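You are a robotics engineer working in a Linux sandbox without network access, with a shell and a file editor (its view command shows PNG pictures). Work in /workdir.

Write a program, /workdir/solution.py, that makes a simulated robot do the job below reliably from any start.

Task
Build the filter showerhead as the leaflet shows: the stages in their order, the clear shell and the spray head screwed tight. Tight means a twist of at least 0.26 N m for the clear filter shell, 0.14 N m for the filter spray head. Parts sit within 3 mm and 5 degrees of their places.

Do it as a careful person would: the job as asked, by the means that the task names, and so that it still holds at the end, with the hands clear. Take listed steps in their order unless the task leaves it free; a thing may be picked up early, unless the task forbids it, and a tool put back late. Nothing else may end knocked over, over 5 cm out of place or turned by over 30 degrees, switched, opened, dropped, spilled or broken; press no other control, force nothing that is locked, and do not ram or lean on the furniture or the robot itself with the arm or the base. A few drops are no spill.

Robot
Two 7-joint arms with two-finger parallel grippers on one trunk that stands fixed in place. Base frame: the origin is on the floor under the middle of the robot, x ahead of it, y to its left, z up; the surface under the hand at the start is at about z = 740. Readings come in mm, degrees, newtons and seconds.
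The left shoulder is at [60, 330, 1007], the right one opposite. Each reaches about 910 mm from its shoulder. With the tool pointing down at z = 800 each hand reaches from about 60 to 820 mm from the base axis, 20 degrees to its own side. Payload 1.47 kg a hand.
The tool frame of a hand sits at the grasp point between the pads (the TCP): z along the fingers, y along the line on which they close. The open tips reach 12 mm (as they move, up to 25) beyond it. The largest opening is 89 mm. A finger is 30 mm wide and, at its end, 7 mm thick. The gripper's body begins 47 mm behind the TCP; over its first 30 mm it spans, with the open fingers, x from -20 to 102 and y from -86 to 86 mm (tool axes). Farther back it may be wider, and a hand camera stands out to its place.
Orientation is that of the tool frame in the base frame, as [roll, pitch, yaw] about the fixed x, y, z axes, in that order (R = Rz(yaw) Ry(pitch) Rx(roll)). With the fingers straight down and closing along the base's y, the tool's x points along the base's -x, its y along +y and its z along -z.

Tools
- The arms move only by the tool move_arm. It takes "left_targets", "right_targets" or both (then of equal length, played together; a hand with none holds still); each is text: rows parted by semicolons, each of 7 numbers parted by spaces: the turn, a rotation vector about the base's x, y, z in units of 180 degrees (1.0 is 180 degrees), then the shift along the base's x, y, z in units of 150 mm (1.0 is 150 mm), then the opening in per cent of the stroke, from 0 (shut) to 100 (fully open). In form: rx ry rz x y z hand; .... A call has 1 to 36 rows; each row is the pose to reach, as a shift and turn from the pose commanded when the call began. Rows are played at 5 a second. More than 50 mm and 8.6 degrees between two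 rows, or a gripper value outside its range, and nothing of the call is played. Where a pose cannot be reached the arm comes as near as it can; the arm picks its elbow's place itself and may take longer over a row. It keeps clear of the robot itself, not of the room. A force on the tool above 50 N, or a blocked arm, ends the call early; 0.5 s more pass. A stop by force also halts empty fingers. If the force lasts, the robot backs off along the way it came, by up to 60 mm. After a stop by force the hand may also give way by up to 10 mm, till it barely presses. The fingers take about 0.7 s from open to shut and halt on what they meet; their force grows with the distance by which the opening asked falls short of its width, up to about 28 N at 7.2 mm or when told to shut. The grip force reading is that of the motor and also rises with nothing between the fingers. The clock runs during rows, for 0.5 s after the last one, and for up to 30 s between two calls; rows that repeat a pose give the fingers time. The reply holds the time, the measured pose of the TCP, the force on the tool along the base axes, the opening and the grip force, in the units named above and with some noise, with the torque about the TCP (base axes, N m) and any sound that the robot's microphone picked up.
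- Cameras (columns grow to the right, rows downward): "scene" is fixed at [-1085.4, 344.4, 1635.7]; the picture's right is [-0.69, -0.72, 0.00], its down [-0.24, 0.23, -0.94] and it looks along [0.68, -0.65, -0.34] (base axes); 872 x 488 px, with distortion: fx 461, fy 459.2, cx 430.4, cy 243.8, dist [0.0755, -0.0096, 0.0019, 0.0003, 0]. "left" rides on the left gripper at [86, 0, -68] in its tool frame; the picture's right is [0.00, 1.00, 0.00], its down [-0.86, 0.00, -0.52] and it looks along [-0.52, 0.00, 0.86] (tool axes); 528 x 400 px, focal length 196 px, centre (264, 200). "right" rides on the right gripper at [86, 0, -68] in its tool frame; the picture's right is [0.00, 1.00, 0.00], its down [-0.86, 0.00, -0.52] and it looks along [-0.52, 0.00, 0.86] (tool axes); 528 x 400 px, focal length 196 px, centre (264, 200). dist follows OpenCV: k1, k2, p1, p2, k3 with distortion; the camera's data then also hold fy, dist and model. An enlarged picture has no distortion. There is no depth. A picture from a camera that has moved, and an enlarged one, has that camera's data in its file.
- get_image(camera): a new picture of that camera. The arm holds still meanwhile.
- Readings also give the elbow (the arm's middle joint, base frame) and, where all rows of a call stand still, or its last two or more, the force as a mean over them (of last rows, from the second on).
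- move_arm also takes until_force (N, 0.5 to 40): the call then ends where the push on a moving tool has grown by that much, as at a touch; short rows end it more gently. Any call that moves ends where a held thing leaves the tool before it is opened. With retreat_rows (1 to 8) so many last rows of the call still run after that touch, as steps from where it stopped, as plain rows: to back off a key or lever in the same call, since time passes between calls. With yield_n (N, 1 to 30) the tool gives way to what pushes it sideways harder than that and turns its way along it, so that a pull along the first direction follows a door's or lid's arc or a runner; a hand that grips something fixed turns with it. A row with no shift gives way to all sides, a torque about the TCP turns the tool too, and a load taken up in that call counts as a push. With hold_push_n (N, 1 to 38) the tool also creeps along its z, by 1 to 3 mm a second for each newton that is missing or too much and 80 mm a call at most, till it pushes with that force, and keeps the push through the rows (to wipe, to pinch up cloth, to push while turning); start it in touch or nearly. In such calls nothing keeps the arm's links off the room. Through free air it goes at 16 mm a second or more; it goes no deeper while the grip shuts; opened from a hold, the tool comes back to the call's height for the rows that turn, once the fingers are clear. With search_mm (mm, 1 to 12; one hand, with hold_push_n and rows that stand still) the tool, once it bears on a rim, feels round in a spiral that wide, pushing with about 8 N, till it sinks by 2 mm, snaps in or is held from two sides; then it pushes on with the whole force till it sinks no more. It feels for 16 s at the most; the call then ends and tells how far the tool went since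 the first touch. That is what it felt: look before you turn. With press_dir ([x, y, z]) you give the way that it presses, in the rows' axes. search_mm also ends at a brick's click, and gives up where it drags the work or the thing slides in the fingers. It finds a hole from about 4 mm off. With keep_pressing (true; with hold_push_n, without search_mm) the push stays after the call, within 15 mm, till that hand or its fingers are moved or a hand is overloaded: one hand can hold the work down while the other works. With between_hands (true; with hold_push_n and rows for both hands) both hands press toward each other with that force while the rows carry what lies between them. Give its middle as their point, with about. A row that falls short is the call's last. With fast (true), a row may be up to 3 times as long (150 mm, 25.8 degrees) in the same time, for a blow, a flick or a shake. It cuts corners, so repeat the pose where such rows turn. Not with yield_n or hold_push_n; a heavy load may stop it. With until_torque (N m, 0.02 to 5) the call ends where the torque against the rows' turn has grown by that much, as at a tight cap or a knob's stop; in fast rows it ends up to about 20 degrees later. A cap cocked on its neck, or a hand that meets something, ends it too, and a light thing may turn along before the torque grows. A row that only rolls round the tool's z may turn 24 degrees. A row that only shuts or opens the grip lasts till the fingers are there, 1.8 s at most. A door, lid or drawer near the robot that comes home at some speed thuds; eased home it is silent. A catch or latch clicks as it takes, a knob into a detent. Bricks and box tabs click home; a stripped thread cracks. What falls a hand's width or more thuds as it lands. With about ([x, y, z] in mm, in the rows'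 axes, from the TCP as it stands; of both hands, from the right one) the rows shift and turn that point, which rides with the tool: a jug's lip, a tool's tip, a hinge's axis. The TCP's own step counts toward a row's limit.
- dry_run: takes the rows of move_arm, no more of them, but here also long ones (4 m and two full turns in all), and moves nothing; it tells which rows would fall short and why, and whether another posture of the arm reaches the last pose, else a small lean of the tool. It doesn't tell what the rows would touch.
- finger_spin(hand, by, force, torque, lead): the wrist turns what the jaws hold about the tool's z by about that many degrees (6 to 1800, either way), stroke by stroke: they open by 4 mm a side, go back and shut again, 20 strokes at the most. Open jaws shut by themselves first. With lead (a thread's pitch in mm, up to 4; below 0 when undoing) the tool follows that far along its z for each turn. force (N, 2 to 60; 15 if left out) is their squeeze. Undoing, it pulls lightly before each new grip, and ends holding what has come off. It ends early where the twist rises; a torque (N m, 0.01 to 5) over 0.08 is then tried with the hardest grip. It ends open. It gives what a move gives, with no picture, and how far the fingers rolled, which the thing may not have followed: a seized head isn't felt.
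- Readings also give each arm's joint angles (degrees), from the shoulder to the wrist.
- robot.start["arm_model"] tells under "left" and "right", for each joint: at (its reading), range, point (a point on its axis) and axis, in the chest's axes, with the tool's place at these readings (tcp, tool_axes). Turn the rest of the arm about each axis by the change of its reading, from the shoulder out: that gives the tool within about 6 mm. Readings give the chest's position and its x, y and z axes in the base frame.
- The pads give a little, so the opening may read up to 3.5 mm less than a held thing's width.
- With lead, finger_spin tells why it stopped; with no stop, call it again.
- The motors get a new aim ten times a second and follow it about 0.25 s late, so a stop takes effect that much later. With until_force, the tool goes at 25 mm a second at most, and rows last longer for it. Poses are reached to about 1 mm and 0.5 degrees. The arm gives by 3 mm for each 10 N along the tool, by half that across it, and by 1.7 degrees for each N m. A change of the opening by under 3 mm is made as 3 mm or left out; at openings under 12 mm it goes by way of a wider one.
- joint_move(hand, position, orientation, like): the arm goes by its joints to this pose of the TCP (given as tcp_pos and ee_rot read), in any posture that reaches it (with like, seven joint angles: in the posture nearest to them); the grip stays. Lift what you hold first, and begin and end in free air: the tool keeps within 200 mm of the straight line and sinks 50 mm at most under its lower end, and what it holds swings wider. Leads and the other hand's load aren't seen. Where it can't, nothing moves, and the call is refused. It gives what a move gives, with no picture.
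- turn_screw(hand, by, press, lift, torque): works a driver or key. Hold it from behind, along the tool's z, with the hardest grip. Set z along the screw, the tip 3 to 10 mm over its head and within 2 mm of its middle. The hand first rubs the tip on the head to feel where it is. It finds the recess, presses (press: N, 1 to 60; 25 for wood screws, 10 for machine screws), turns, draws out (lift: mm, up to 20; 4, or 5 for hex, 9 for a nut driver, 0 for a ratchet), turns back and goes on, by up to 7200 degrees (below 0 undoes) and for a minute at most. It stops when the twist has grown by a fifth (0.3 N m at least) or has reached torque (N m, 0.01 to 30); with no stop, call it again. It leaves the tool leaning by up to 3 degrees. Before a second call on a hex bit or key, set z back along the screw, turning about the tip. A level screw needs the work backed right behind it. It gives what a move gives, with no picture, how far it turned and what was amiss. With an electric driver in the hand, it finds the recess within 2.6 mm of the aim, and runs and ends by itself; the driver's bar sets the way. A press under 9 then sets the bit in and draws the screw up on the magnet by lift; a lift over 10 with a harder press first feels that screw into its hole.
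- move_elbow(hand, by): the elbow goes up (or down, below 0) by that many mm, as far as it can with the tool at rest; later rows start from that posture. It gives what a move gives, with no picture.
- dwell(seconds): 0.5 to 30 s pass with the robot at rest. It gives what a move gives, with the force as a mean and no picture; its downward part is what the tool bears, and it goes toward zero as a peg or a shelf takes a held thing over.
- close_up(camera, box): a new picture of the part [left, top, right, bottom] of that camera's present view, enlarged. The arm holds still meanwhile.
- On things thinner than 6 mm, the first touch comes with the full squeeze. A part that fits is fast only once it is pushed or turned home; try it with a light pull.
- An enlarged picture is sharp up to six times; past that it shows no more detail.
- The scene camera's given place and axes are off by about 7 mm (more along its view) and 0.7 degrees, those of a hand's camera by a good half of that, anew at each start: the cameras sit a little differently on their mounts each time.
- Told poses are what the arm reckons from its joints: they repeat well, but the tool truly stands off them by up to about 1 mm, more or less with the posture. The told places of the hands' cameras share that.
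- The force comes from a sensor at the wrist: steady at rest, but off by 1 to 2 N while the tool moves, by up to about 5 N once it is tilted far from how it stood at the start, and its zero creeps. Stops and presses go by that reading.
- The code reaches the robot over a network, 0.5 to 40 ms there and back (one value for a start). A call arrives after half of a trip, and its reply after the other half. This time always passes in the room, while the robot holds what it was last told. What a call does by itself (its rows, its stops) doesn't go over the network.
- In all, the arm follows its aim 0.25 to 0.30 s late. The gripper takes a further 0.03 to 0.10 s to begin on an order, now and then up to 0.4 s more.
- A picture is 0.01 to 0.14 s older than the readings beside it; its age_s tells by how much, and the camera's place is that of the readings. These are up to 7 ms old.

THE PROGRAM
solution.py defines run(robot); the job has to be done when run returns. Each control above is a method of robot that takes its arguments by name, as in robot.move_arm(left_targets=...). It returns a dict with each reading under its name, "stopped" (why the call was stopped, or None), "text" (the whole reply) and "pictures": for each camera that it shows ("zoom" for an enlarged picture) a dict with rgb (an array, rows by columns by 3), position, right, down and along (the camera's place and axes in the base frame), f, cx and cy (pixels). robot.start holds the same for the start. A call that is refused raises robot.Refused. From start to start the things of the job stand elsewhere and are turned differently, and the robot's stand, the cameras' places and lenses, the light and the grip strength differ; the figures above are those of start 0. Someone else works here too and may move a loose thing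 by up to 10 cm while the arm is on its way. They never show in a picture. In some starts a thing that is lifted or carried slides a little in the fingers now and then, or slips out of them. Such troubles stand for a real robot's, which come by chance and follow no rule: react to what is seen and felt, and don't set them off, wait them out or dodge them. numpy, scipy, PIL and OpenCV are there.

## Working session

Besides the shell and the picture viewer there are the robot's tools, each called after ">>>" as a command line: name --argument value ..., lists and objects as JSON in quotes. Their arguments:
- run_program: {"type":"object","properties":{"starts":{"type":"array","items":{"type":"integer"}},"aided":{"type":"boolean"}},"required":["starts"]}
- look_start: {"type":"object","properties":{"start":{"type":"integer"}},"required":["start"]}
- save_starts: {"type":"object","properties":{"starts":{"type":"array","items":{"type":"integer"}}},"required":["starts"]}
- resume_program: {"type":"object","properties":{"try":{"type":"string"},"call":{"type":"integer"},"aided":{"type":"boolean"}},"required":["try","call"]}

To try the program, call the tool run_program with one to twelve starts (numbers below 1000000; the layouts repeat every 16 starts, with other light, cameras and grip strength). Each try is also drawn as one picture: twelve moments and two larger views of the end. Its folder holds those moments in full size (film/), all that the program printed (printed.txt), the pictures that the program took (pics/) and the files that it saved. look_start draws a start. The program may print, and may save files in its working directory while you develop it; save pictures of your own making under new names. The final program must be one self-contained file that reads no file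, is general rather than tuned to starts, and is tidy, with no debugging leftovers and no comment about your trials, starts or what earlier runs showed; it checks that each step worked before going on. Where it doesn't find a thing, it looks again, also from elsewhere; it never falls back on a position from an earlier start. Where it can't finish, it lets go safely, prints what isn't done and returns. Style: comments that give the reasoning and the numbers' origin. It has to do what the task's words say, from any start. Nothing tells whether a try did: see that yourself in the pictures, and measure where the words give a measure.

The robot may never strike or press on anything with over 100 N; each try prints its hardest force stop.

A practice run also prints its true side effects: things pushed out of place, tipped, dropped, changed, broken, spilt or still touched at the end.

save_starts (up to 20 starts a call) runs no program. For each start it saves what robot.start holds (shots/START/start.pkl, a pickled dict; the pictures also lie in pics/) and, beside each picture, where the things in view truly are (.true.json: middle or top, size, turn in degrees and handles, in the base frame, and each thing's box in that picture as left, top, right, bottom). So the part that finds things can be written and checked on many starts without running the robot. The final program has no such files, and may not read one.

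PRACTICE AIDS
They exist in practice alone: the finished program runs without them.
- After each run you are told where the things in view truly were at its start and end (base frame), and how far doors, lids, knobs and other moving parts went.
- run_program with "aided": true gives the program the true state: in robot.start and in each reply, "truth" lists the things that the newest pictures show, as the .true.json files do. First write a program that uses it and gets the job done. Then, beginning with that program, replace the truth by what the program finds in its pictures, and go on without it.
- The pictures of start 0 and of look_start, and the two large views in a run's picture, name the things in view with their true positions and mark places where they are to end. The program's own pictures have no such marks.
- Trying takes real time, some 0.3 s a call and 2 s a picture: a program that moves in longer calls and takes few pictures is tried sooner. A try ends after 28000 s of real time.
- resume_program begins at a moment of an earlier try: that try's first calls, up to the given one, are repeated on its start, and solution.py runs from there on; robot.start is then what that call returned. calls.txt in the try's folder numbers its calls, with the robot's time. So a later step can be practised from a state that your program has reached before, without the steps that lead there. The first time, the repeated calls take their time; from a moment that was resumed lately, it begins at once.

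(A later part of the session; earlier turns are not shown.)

View /workdir/dev/a.png

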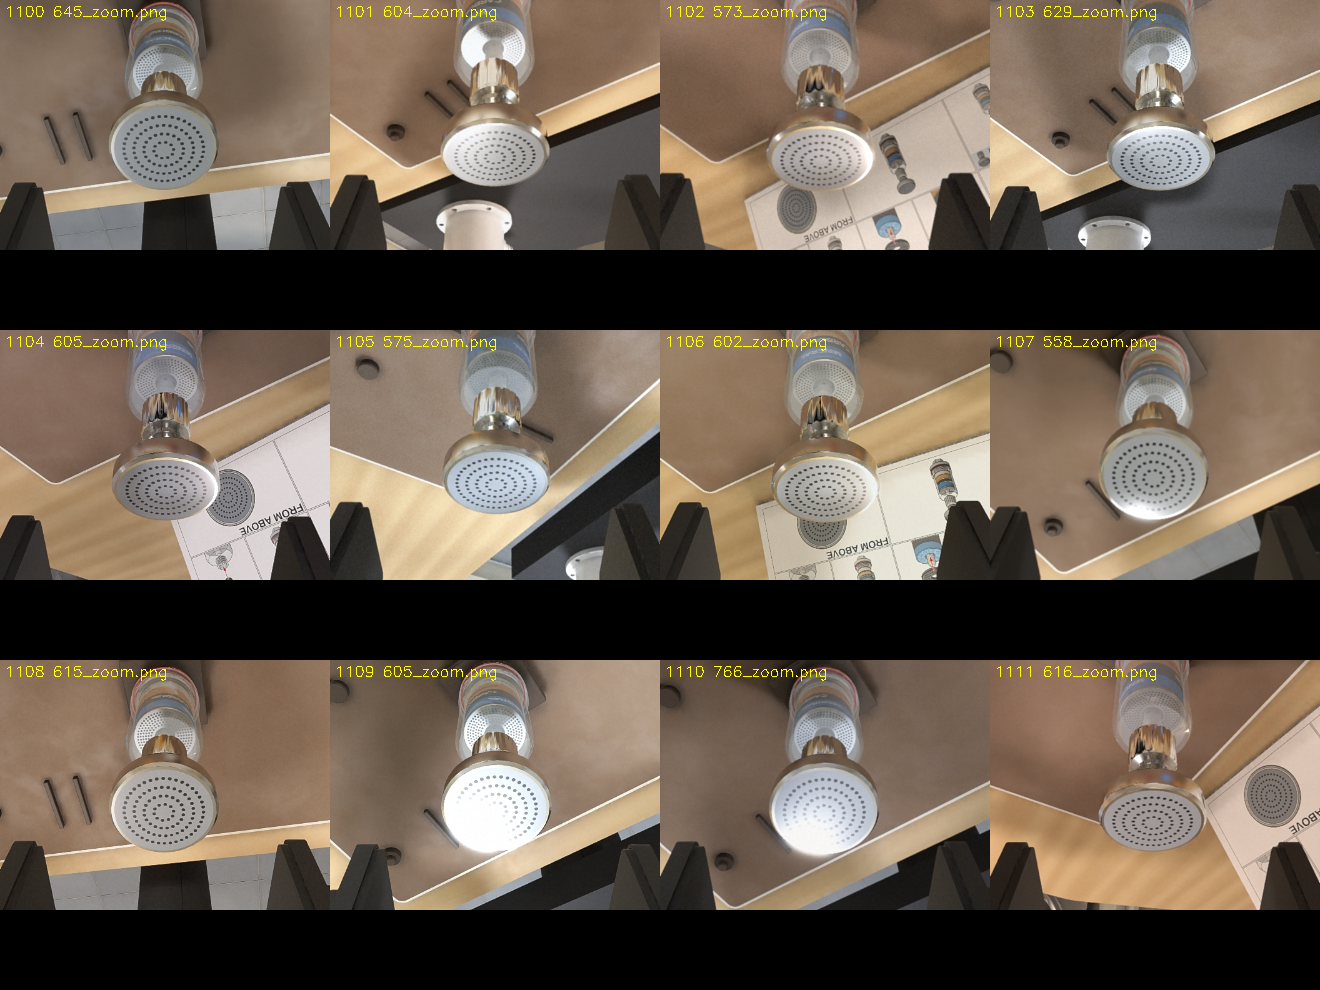

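```bash
cd /workdir && sed -n 520,1010p solution.py
```

```text
    return guess if (best[2] > 0.15).sum() > share * max(len(best[2]), len(points)) else None


def rectangle(middle, u, v, half_u, half_v):
    """Points along a rectangle's sides, short of the corners, and their outward normals."""
    t = np.linspace(-0.9, 0.9, 16)[:, None]
    sides = [(way * a * half_a + t * b * half_b, way * a + 0 * t) for way in (1, -1)
             for a, b, half_a, half_b in ((u, v, half_u, half_v), (v, u, half_v, half_u))]
    points, normals = joined(sides)
    return middle + points, normals


def hexagon(yaw, flats, count=10):
    """Points along a level hexagon's sides (a corner lies at yaw), and their outward normals."""
    normals = np.repeat(level(yaw + 30 + 60 * np.arange(6)), count, 0)
    along = np.tile(np.linspace(-0.23, 0.23, count) * flats, 6)[:, None]
    return normals * flats / 2 + np.cross(UP, normals) * along, normals


def find_socket(view, guess, yaw, span):
    """The middle of the empty socket's rim, sought within span of guess; None where it doesn't show.
    Its size in the picture tells how far away it is."""
    points, normals = hexagon(yaw, SOCKET_FLATS, 6)
    places = guess + grid(span, 0.6)
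    outside, inside = (np.log(view.colours(places[:, None] + points + normals * way).mean(2) + 10)
                       for way in (0.9, -0.9))
    middle, flats = places[np.clip(outside - inside, -0.2, 0.2).mean(1).argmax()], SOCKET_FLATS
    for reach in np.maximum([1.2, 0.8, 0.5], 2 * view.grain(middle)):
        points, normals = hexagon(yaw, flats)
        across, offsets, weights = view.edges(middle + points, np.cross(UP, normals), reach)
        slopes = np.c_[across[:, :2], np.radians(np.cross(points, across)[:, 2]), (across * normals).sum(1) / 2]
        change = np.zeros(4)
        for _ in range(5):
            w = weights / (1 + ((offsets - slopes @ change) / (reach / 5)) ** 2)
            change = np.linalg.solve(slopes.T * w @ slopes + 1e-3 * np.eye(4), slopes.T * w @ offsets)
        middle, yaw, flats = middle + [*change[:2], 0], yaw + change[2], flats + change[3]
    on_edge = (abs(offsets - slopes @ change) < reach / 3) & (weights > 0.3) & view.shows(middle + points)
    return view.eye + (middle - view.eye) * SOCKET_FLATS / flats if on_edge.mean() > 0.7 else None


def trace_seal(seal, sights, seat):
    """The pose of the seal round the base. sights: views, each with how far off it shows the base.
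    Each tells how high the red band runs on the side that faces it; it takes two for a full quality."""
    heights, rows = np.arange(-5, 24, 0.25), [np.zeros(4)]
    for view, drift in sights:
        red = view.likeness(seal)
        for spoke in level(bearing(view.eye - seat.foot) + np.arange(-50, 51, 10)) * 27.1:
            points = seat.at(heights[:, None] + 2) + spoke + drift
            band = view.shows(points).all() and red[tuple(view.project(points).astype(int).T[::-1])]
            if np.sum(band) > 8:
                rows.append([*spoke[:2], 1, heights @ band / band.sum()])
    *slope, height = np.linalg.lstsq(np.array(rows)[:, :3], np.array(rows)[:, 3], rcond=None)[0]
    drift = sum(drift for _, drift in sights) / max(len(sights), 1)
    return Pose(seat.at(height) + drift * np.array([1, 1, 0]), UP - [*slope, 0], (len(rows) - 3) / 20)


def wrong_way_round(view, restrictor):
    """Whether the picture belies this pose of the restrictor. Its outline is the same either way round,
    but only its top has holes. Glare may make them as light as the rest, but never green."""
    end = restrictor if (view.eye - restrictor.foot) @ restrictor.axis > 0 else restrictor.reversed(RESTRICTOR.height)
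    face, points = Frame(end.at(RESTRICTOR.height), basis(end.axis)), grid(4, 0.2)
    least, usual = np.percentile(view.colours(face.world(points[norm(points) < 4])) @ [-1, 2, -1], [8, 50])
    return angle(view.eye - face.origin, end.axis) < 72 and (least < 0.55 * usual) != (end is restrictor)


def find_flat(view, base):
    """The direction that a flat of the base's hexagonal foot faces. The flange hides the foot,
    but the six rows of holes in the tube stand over its flats."""
    directions = level(90 + np.arange(-48, 48, 0.5)) @ basis(base.axis, view.eye - base.foot).T
    points = base.at(np.arange(50, 108, 0.25)[:, None])[:, None] + directions * 6
    brightness = tint(view.colours(points))[view.covers(points).all(1), :, 2]
    holes = np.maximum(gaussian_filter1d(brightness, 10, axis=0) - brightness, 0).mean(0)
    return directions[30:-30][gaussian_filter1d(holes, 14)[30:-30].argmax()]


# ----------------------------------------------------------------- the robot

STROKE = 88.8  # what the opening reads when the fingers are wide open
# A hand's camera in its tool frame; the axes are right, down and along.
CAMERA = Frame([86.5, 0.5, -67.0], np.array([[0, 1, 0], [-0.8565, 0, -0.5162], [-0.5162, 0, 0.8565]]).T)
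FRONT_BOXES = 7  # so many of hand_boxes lie in front of the camera
SHOULDER, REST = (60, 330), (330, 430)  # of the left arm; a resting hand stands in front of its shoulder


def tip(opening):
    """How far the fingertips reach beyond the TCP: they swing on links of 55 mm,
    from 12 mm when open to 25 mm at most."""
    return np.sqrt(55 ** 2 - (opening / 2 - 8.9) ** 2) - 30


def hand_boxes(opening):
    """The hand as boxes (lowest and highest corner) in the tool frame: from the robot's
    description, and farther back as measured in pictures."""
    y, z = opening / 2, tip(opening)
    finger = [((-16, y, z - 42), (16, y + 7, z)),  # pad
              ((-8, y + 7, z - 42), (8, y + 13, z - 8)),  # its backing
              ((-15, y + 2, z - 66), (15, y + 24, z - 42))]  # knuckle
    finger += [((a[0], -b[1], a[2]), (b[0], -a[1], b[2])) for a, b in finger]
    return np.array(finger + [((-21, -54, -80), (21, 54, -47)),  # palm
                              ((-8, -y - 44, -95), (8, y + 44, -47)),  # outer links
                              ((-61, -59, -150), (41, 59, -76)),  # body
                              ((67, -25, -108), (108, 25, -56)),  # camera
                              ((30, -12, -138), (93, 12, -88)),  # its strut
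                              ((-55, -55, -210), (55, 55, -150)),  # flange
                              ((-75, -75, -340), (75, 75, -210))], float)  # wrist


@functools.lru_cache(maxsize=None)
def hand_cloud(opening):
    """Points on the hand's surface in the tool frame: 3 mm apart on the fingers, 7 mm elsewhere."""
    faces = []
    for low, high in hand_boxes(opening):
        ticks = [np.linspace(a, b, int((b - a) / (3 if high[2] > 0 else 7)) + 2) for a, b in zip(low, high)]
        points = np.stack(np.meshgrid(*ticks), -1).reshape(-1, 3)
        faces.append(points[((points == low) | (points == high)).any(1)])
    return np.concatenate(faces)


def behind_hand(hand, opening, eye, points):
    """Which points the hand hides from its own camera at eye."""
    eye, rays = hand.local(eye), (points - eye) @ hand.axes + 1e-9
    hidden = np.zeros(points.shape[:-1], bool)
    for box in hand_boxes(opening)[:FRONT_BOXES]:
        low, high = (box[0] - eye) / rays, (box[1] - eye) / rays
        enter, leave = np.minimum(low, high).max(-1), np.maximum(low, high).min(-1)
        hidden |= (enter < leave) & (enter < 1) & (leave > 0)
    return hidden


def viewpoint(point, axes, distance, right=0.0, down=0.0):
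    """The hand with these axes whose camera sees the point at this distance,
    so many degrees right of and under the picture's middle."""
    ray = unit(np.r_[np.tan(np.radians([right, down])), 1])
    return Frame(point - axes @ CAMERA.world(ray * distance), axes)


class Arm:
    """One arm with its gripper and camera."""

    def __init__(self, robot, side):
        self.robot, self.side, self.sign = robot, side, 1 if side == "left" else -1
        self.model = {name: np.array(value) for name, value in robot.start["arm_model"][side].items()}
        self.chest = np.array(robot.start["chest position"])
        self.lens = robot.start["pictures"][side]
        self.mount_error = np.zeros(6)
        self.offset = np.zeros(3)  # of this arm's told places from the frame that both arms share
        self.gap = STROKE  # the opening asked for
        self.part = self.hold = None  # what the hand holds, and its pose in the tool frame
        self.askew = False  # whether it has been seen not to have that pose
        self.brown = None  # the board's tint in this arm's camera
        self.missed = []  # poses that it didn't reach in the present step
        self.read(robot.start)

    def read(self, reply):
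        position, orientation, self.force, self.torque, self.joints = (
            np.array(reply[f"{self.side}_{name}"], float)
            for name in ("tcp_pos", "ee_rot", "wrist_force", "wrist_torque", "joint angles"))
        self.hand = Frame(position - self.offset, Rotation.from_euler("xyz", orientation, degrees=True).as_matrix())
        self.opening = float(reply[self.side + "_opening"])
        self.stopped = reply.get("stopped")

    # -- kinematics

    def forward(self, joints):
        """The hand at these joint angles, and each joint's point and axis."""
        rotation, shift, points, axes = np.eye(3), self.chest, [], []
        turns = turn(self.model["axis"] * (joints - self.model["at"])[:, None])
        for point, axis, own in zip(self.model["point"], self.model["axis"], turns):
            points.append(rotation @ point + shift)
            axes.append(rotation @ axis)
            rotation, shift = rotation @ own, points[-1] - rotation @ own @ point
        hand = Frame(rotation @ self.model["tcp"] + shift, rotation @ self.model["tool_axes"].T)
        return hand, np.array(points), np.array(axes)

    def winding(self, hand):
        """The hand's heading, counted toward the arm's own side from -30 to 330 degrees:
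        that is the last joint's range, so a hand must never turn through -30."""
        return (self.sign * (bearing(hand.axes[:, 1]) - 90) + 30) % 360 - 30

    def posture(self, hand):
        """Joint angles with the elbow up that put the hand there; None where it is out of reach."""
        azimuth = -self.sign * bearing(hand.world(-UP * 250) - self.chest - self.model["point"][0])
        joints = np.array([azimuth, 0, 0, 115, 0, 65, azimuth - 180 + self.winding(hand)])
        freedom = np.array([1, 1, 0.3, 1, 1, 1, 1])
        for _ in range(20):
            now, points, pivots = self.forward(joints)
            error = np.r_[(hand.origin - now.origin) / 5, turn_of(hand.axes @ now.axes.T)]  # 5 mm count as a degree
            if norm(error) < 0.2:
                return joints
            slopes = np.r_[np.radians(np.cross(pivots, now.origin - points)).T / 5, pivots.T] * freedom
            change = freedom * (slopes.T @ np.linalg.solve(slopes @ slopes.T + 0.002 * np.eye(6), error))
            joints = joints + change * min(1, 25 / abs(change).max())
        return None

    def allows(self, hand):
        """Whether the pose is within the last joint's range, keeps the wrist away from
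        the other, resting arm, and isn't like one that the arm has just failed to reach."""
        mirrored = hand.world(-UP * 210)[:2] * [1, -self.sign]
        return (-15 <= self.winding(hand) <= 305 and norm(mirrored - SHOULDER) > 270 and norm(mirrored - REST) > 220
                and all(norm(turn_of(hand.axes @ other.axes.T)) > 10 or norm(hand.origin - other.origin) > 200
                        for other in self.missed))

    def strain(self, *hands):
        """By how many degrees these poses bring the arm too near to a joint's end, a straight elbow
        or a straight wrist (where it flips over); infinite from 18 on."""
        worst = 0.0
        for hand in hands:
            joints = self.posture(hand) if self.allows(hand) else None
            if joints is None:
                return np.inf
            spare = np.minimum(joints - self.model["range"][:, 0], self.model["range"][:, 1] - joints)
            wrist = joints[5] * np.sin(np.radians(max(abs(joints[4]), 90)))  # its least bend as the hand comes upright
            worst = max(worst, *([28, 28, 28, 24, 28, 28, 33] - spare), 48 - joints[3], 30 - wrist)
            if worst > 18:
                return np.inf
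        return worst

    def way(self, start, goal, step=40.0):
        """Poses along the straight way, the hand turning the way that its wrist allows.
        A slanting hand comes upright for the turn, or the wrist might pass through straight."""
        twist = self.sign * (self.winding(goal) - self.winding(start))
        if min(slant(start), slant(goal)) > 20 and abs(twist) > 20:
            middle = Frame((start.origin + goal.origin) / 2, tool(self.sign * self.winding(start) + twist / 2))
            return self.way(start, middle, step) + self.way(middle, goal, step)
        tip_over, by = turn_of(turn(-UP * twist) @ goal.axes @ start.axes.T), goal.origin - start.origin
        count = int(np.ceil(max(norm(by) / step, norm(UP * twist + tip_over) / 7, 1)))
        return [Frame(start.origin + by * s, turn(UP * twist * s) @ turn(tip_over * s) @ start.axes)
                for s in np.arange(1, count + 1) / count]

    def cloud(self):
        """Points on the hand, at its present opening and the one asked for, and wherever the held part may be."""
        own = hand_cloud(round(self.opening))
        if not self.part:
            return np.r_[own, hand_cloud(round(self.gap))]
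        held = np.vstack([self.part.shape.cloud(self.hold) - self.hold.axis * by for by in {0, self.part.slide}])
        return np.r_[own, unit(cube(5, 1)) * norm(held).max() if self.askew else held]

    # -- motion

    def call(self, control, **arguments):
        try:
            self.read(control(**arguments))
        except self.robot.Refused as refusal:
            raise Failure(f"the robot refused a move ({refusal})") from refusal

    def row_to(self, goal):
        """The turn and the shift that take the hand to the goal."""
        return turn_of(goal.axes @ self.hand.axes.T), goal.origin - self.hand.origin

    def play(self, rows, **options):
        """rows: (turn, shift) from the commanded pose. Tells whether the options ended the call."""
        opening = np.clip(self.gap / STROKE * 100, 0, 100)
        text = "; ".join(" ".join(f"{v:.5f}" for v in (*np.divide(rotation, 180), *np.divide(shift, 150), opening))
                         for rotation, shift in rows)
        self.call(self.robot.move_arm, **{self.side + "_targets": text}, **options)
        if self.stopped and np.any(rows) and not options:
            raise Failure("the arm was stopped on its way: " + self.stopped)
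        return bool(self.stopped)

    def shift(self, by, step=40.0, rest=0, **options):
        """A straight move from the commanded pose, step mm a row, then rest rows standing still."""
        count = int(np.clip(np.ceil(norm(by) / step), 1, 36 - rest))
        shares = [(k + 1) / count for k in range(count)] + [1] * rest
        return self.play([(0 * UP, by * share) for share in shares], **options)

    def roll(self, by, step, lead=0.0, **options):
        """Turns an upright hand clockwise, step degrees a row, sinking by lead mm a turn."""
        turns = np.linspace(0, by, int(abs(by) / step) + 2)[1:]
        return self.play([(-UP * t, -UP * lead * t / 360) for t in turns], fast=True, **options)

    def follow(self, way):
        """Through free air along these poses. Tells whether the hand got to the last."""
        for first in range(0, len(way), 20):  # 20 rows stay under the half turn that a rotation vector can tell
            leg = way[first:first + 20]
            self.play([self.row_to(hand) for hand in leg + leg[-1:]])
            twist, off = self.row_to(leg[-1])
            if norm(off) > 6 or norm(twist) > 1.5:  # several times the arm's stated 1 mm and 0.5 degrees
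                return False
        return bool(way)

    def settle(self, goal, within=0.4):
        """Moves exactly. A joint sticks till it is about 0.1 degrees off its aim, which leaves the
        tool up to a millimetre off; so the aim is nudged about until the reading is right."""
        if norm(self.row_to(goal)).max() > 3:
            self.follow(self.way(self.hand, goal, 20))
        for attempt in range(6):
            twist, off = self.row_to(goal)
            if max(norm(off), norm(twist)) > 8:
                raise Failure("the arm doesn't reach its aim")
            twist = twist * (norm(twist) > 0.4)
            if norm(off * [1, 1, 0.4]) < within + 0.04 * attempt and not twist.any():
                break
            nudge = off * (0.5 if norm(off) < 1.5 else 1)
            self.play([(twist, nudge + UP * lift) for lift in (3, 1.5, 0, 0)])

    def lower(self, height, force, step=5.0):
        """Straight down to this height of the TCP, or till something bears the hand; after a
        mere graze it goes on. Returns how far short it ended."""
        before = np.inf
        while height + 0.5 < self.hand.origin[2] < before - 1:
            before = self.hand.origin[2]
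            if not self.shift(UP * (height - before), step, rest=1, until_force=force):
                break
        short = self.hand.origin[2] - height
        if short > 2 and not self.stopped:  # the arm has given way and still presses
            self.shift(UP * short, until_force=40)
        return short

    def grip(self, gap):
        self.gap = gap
        self.shift(0 * UP, rest=1)

    def swing_to(self, goal, joints=None, halvings=3):
        """Goes to a pose by the joints, into the elbow-up posture whatever the present one is.
        The robot refuses a way that sags by over 50 mm; each half of it sags only a quarter as much."""
        joints = self.posture(goal) if joints is None else joints
        try:
            self.call(self.robot.joint_move, hand=self.side, position=(goal.origin + self.offset).tolist(),
                      orientation=Rotation.from_matrix(goal.axes).as_euler("xyz", degrees=True).tolist(),
                      like=joints.tolist())
        except Failure:
            if not halvings:
                raise
            between = (self.joints + joints) / 2
            middle = Frame((self.hand.origin + goal.origin) / 2, self.forward(between)[0].axes)
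            self.swing_to(middle, between, halvings - 1)
            self.swing_to(goal, joints, halvings - 1)
        if self.stopped:
            raise Failure("the arm was stopped on its way: " + self.stopped)

    # -- the camera

    def look(self, point=None, radius=0.0):
        """A picture; given a point, an enlarged one of the ball with this radius round it."""
        if point is None:
            return View(self.robot.get_image(camera=self.side)["pictures"][self.side], self)
        q = CAMERA.local(self.hand.local(point)) - self.mount_error[:3]
        size = np.array(self.lens["rgb"].shape[1::-1])
        middle = np.array([self.lens["cx"], self.lens["cy"]]) + self.lens["f"] * q[:2] / q[2]
        share = np.clip(2 * radius * self.lens["f"] * norm(q) / q[2] ** 2 / size[1], 1 / 6, 1)
        corner = np.clip(middle - size * share / 2, 0, size * (1 - share))
        box = np.round(np.r_[corner, corner + size * share]).astype(int).tolist()
        return View(self.robot.close_up(camera=self.side, box=box)["pictures"]["zoom"], self)

    def look_at(self, shape, pose, spare=14.0):
        return self.look(pose.at(shape.height / 2), max(shape.radius, shape.height / 2) + spare)


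# ----------------------------------------------------------------- the parts

def hold(lean, point, height):
    """A way to hold a part, as its pose in the tool frame: it is upright while the hand leans so,
    and its axis passes through the point at this height over its foot."""
    axis = UP @ tool(0, lean)
    return Pose(np.array(point) - axis * height, axis)


def by_tips(width, lowest, leans):
    """Holds in which the pads reach down to this height over the part's foot. The more the
    hand leans, the nearer to the pads' low corner the part sits, so that they still overlap it."""
    return [hold(lean, (x, 0, tip(width)), lowest + (16 - abs(x)) * np.sin(np.radians(abs(lean))))
            for lean, x in zip(leans, np.clip(np.array(leans) / 2.2, -15, 15))]


def by_wall(depth, lean):
    """Holds of the soft seal, which would fold in a grip across it. The pads' corners pinch its wall
    (26.8 mm from its axis) and reach depth below its middle; a whole edge would pull it straight."""
    t = np.radians(-lean)
    return [hold(lean, (depth / np.sin(t) / 2 - 16, side, tip(4) - depth / np.cos(t) / 2), 2) for side in (26.8, -26.8)]


class Part:
    """A part of the kit.
    width: what the opening reads while it is held.
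    seat: the height of its foot over the base's foot, once it is in its place.
    fall: how far above its seat it may be let go, where the hand can't reach deeper and the tube guides it.
    hue, brightness: its colour (see HUES), and the range of tint()'s third number less the board's.
    speckle: the range of its pattern's strength (see looks_right).
    coloured: the piece of it that has this colour.
    tilts: the angles from upright at which its axis can rest, from the one it is laid out with to the most awkward.
    waist: the height at which it is held for moving it from one of these to another.
    drop: how far above the ground it may then be let go.
    slide: how far it can slide in the fingers and still be held, if that is more than the usual clearance."""
    hue, brightness, speckle, tilts, thread = "grey", (-0.3, 9), (0, 9), (0,), None
    waist = fall = drop = slide = 0

    def __init__(self, name, shape, width, holds, **traits):
        self.name, self.shape, self.coloured, self.width, self.holds = name, shape, shape, width, holds
        vars(self).update(traits)

    def moving_holds(self):
        """Its usual holds, and holds from every direction: by the pads' middle,
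        or near one of their corners for when the ground is close."""
        places = ((0, min(10, self.shape.radius / 2)), (-11, 4), (11, 4)) if self.waist else ()
        points = [(x, 0, tip(self.width) - depth) for x, depth in places]
        return self.holds + [hold(lean, point, self.waist) for point in points for lean in range(-165, 180, 15)]

    def mirrors(self, axis):
        """Whether it lies so that mostly its chrome shows."""
        return self.coloured is not self.shape and axis[2] < 0.9

    def looks_right(self, view, pose):
        """Whether a close picture shows its colour at this pose, and its pattern: only the dark
        holes tell a steel screen from the cotton stage. For chrome, the outline has to do."""
        millimetre = 1 / view.grain(pose.foot)
        inside = cv2.erode(view.silhouette(self.coloured, pose), disc(millimetre)) > 0
        if self.mirrors(pose.axis) or not inside.any():
            return self.mirrors(pose.axis)
        brightness = tint(view.rgb)[..., 2]
        dark, light = np.percentile((brightness - cv2.GaussianBlur(brightness, (0, 0), millimetre))[inside], [20, 80])
        return view.likeness(self)[inside].mean() > 0.5 and self.speckle[0] <= light - dark < self.speckle[1]


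# lead: mm a turn. length: mm from the first touch to the seat. tight: the twist that the task asks for.
Thread = collections.namedtuple("Thread", "lead length tight")
LEANS = (0, -15, 15, -30, 30)
STAGES = {"cotton": dict(speckle=(0, 0.18)), "copper": dict(hue="orange", brightness=(-9, 9)),
          "carbon": dict(brightness=(-9, 0.15)), "mineral": dict(hue="blue", brightness=(-9, 9))}


def kit(stages):
    """The parts in the leaflet's order, given that of the four stages. Their seats follow from their heights."""
    def screen(name, seat):
        holds = by_tips(44.7, -2.5, LEANS) + by_tips(44.7, 0, LEANS)  # the latter are for a screen that is off its peg
        return Part(name, SCREEN, 44.7, holds, seat=seat, fall=14, speckle=(0.18, 9))

    # The leaning hand lets the tube pass between palm and camera. The shallow holds are for a seal off its rails.
    seal_holds = by_wall(5.5, -48) + by_wall(5.5, -35) + by_wall(2.2, -48)
    # From above for turning the shell; from the side for taking it as it lies and standing it up.
    shell_holds = [hold(lean, 0 * UP, 80) for lean in LEANS] + [
        hold(lean, 0 * UP, 60 if lean < 0 else 76) for lean in (-80, -70, 80, -60, 70, 60)]
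    restrictor_holds = by_tips(13.4, 10, LEANS + (-45, 45)) + [  # the latter are for a restrictor that lies on its side
        hold(lean, (16 * np.sign(lean), 0, tip(13.4) - 4), 10) for lean in (-85, -90, 85, 90)]
    return [
        Part("base", BASE, 12, [hold(lean, 0 * UP, 90) for lean in LEANS], seat=0, speckle=(0, 0.08),
             coloured=BASE_BOSS, tilts=(0, 52, 104.5), waist=75, slide=40),
        Part("seal", SEAL, 4, seal_holds, seat=30, fall=20, drop=15, hue="red", brightness=(-9, 9)),
        screen("lower screen", 44),
        *(Part(name + " stage", STAGE, 44.9, by_tips(44.9, 3, LEANS), seat=48 + 14 * k, fall=14, tilts=(0, 90), waist=7,
               **STAGES[name]) for k, name in enumerate(stages)),
        screen("upper screen", 104),
        Part("shell", SHELL, 54, shell_holds, seat=34, speckle=(0, 0.08), tilts=(91, 0), waist=55, slide=20,
             thread=Thread(3.0, 9, 0.26)),
        Part("restrictor", RESTRICTOR, 13.4, restrictor_holds, seat=138, hue="green", brightness=(-9, 9),
             tilts=(0, 90, 180), waist=5, drop=6),
        Part("spray head", HEAD, 57.6, [hold(lean, UP * 6, 58) for lean in LEANS], seat=136, speckle=(0.07, 0.3),
             coloured=HEAD_FACE, tilts=(0, 75, 180), waist=57, thread=Thread(1.8, 7, 0.14))]


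# ----------------------------------------------------------------- the table

# The board's frame lies in the middle of its top. Its blocks, as middle, half sizes and top:
# the board itself, the socket's block, the seal's two rails and three pegs.
BLOCKS = np.array([(0, 0, 160, 265, 0), (25, 0, 36, 36, 16), (-85, 109, 31, 2.5, 7), (-85, 141, 31, 2.5, 7),
                   (-85, 215, 10, 10, 8), (-85, -215, 10, 10, 8), (100, 125, 10, 10, 8)])
TABLE_TOP = -8.0  # the board is 8 mm thick
STRAY = 250  # mm beyond the board up to which parts are sought; the arms reach no farther
SOCKET = np.array([25, 0, 16.0])  # the middle of its rim
SEATED = 2  # mm over its seat up to which a part counts as in its place; the task allows 3
BORDER = *rectangle(0, AHEAD, LEFT, 156.2, 261.2), 1, 0.7  # the inner edge of the board's white border

# The leaflet measures 420 by 300 mm and leans back by 30 degrees; its frame lies on the table, 5 mm under its edge.
SHEET_UP = turn(LEFT * 30) @ UP
SHEET_MIDDLE = SHEET_UP * 155
SHEET = *rectangle(SHEET_MIDDLE, LEFT, SHEET_UP, -210, -150), 2, 0.4  # negative sizes: the light side is inside
STAGE_PANELS = ((-80, 233), (-161, 233), (161, 145), (81, 145))  # the new part in steps 4 to 7: leftward, upward
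# The stages' printed tint(), less the paper's.
PRINTED = {"cotton": (0, 0, -0.3), "copper": (0.4, -0.57, -0.8), "carbon": (0, 0, -1.3), "mineral": (-0.5, 0.35, -0.7)}


class Table:
    """What is known of the things on the table."""

    def __init__(self, board):
        self.board = board
        self.leaflet = None
        self.loose = {}  # part: pose
        self.built = []  # the parts that are in their places
        self.fast = set()  # the parts that the hand has felt come home
        self.refuted = collections.defaultdict(list)  # part: noted poses that have led nowhere

    def supposing(self, built, moved):
        """The table as it would be with these parts built, and with others moved (to None: taken away)."""
        other = copy.copy(self)
        other.built = built
        other.loose = {part: pose for part, pose in {**self.loose, **moved}.items() if pose and part not in built}
        return other

    def seat(self, part):
        return Pose(self.board.world(SOCKET * [1, 1, 0] + UP * part.seat))
```

```bash
cd /workdir/dev && ls ../runs/111_start1110/pics | grep png | tail -50 | tr '\n' ' '; cat t_res.py | head -30
```

```text
553_zoom.png 555_zoom.png 557_zoom.png 561_zoom.png 562_zoom.png 563_zoom.png 565_zoom.png 568_zoom.png 569_zoom.png 572_zoom.png 575_zoom.png 578_zoom.png 579_zoom.png 582_zoom.png 591_zoom.png 603_zoom.png 604_zoom.png 605_zoom.png 606_zoom.png 607_zoom.png 610_zoom.png 613_zoom.png 616_zoom.png 617_zoom.png 621_zoom.png 625_zoom.png 629_zoom.png 631_zoom.png 641_zoom.png 644_zoom.png 645_zoom.png 648_zoom.png 655_zoom.png 662_zoom.png 665_zoom.png 667_zoom.png 672_zoom.png 674_zoom.png 676_zoom.png 679_zoom.png 680_zoom.png 681_zoom.png 684_zoom.png 687_zoom.png 688_zoom.png 691_zoom.png 695_zoom.png 699_zoom.png 701_zoom.png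 766_zoom.png import sys,glob,cv2,numpy as np
run=sys.argv[1]; ims=[]
for a in sys.argv[2:]:
    s,lo,hi=a.split(':')
    fs=sorted(glob.glob(f'/workdir/runs/{run}_start{s}/pics/*_zoom.png'))
    for f in fs[int(lo):int(hi) or None]:
        im=cv2.imread(f); im=cv2.resize(im,(264,int(264*im.shape[0]/im.shape[1])))
        c=np.zeros((200,264,3),np.uint8); c[:min(200,im.shape[0])]=im[:200]
        cv2.putText(c,s+' '+f.split('/')[-1],(4,16),0,0.5,(0,255,255),1); ims.append(c)
while len(ims)%5: ims.append(ims[0]*0)
cv2.imwrite('a.png',np.vstack([np.hstack(ims[i:i+5]) for i in range(0,len(ims),5)]))
```

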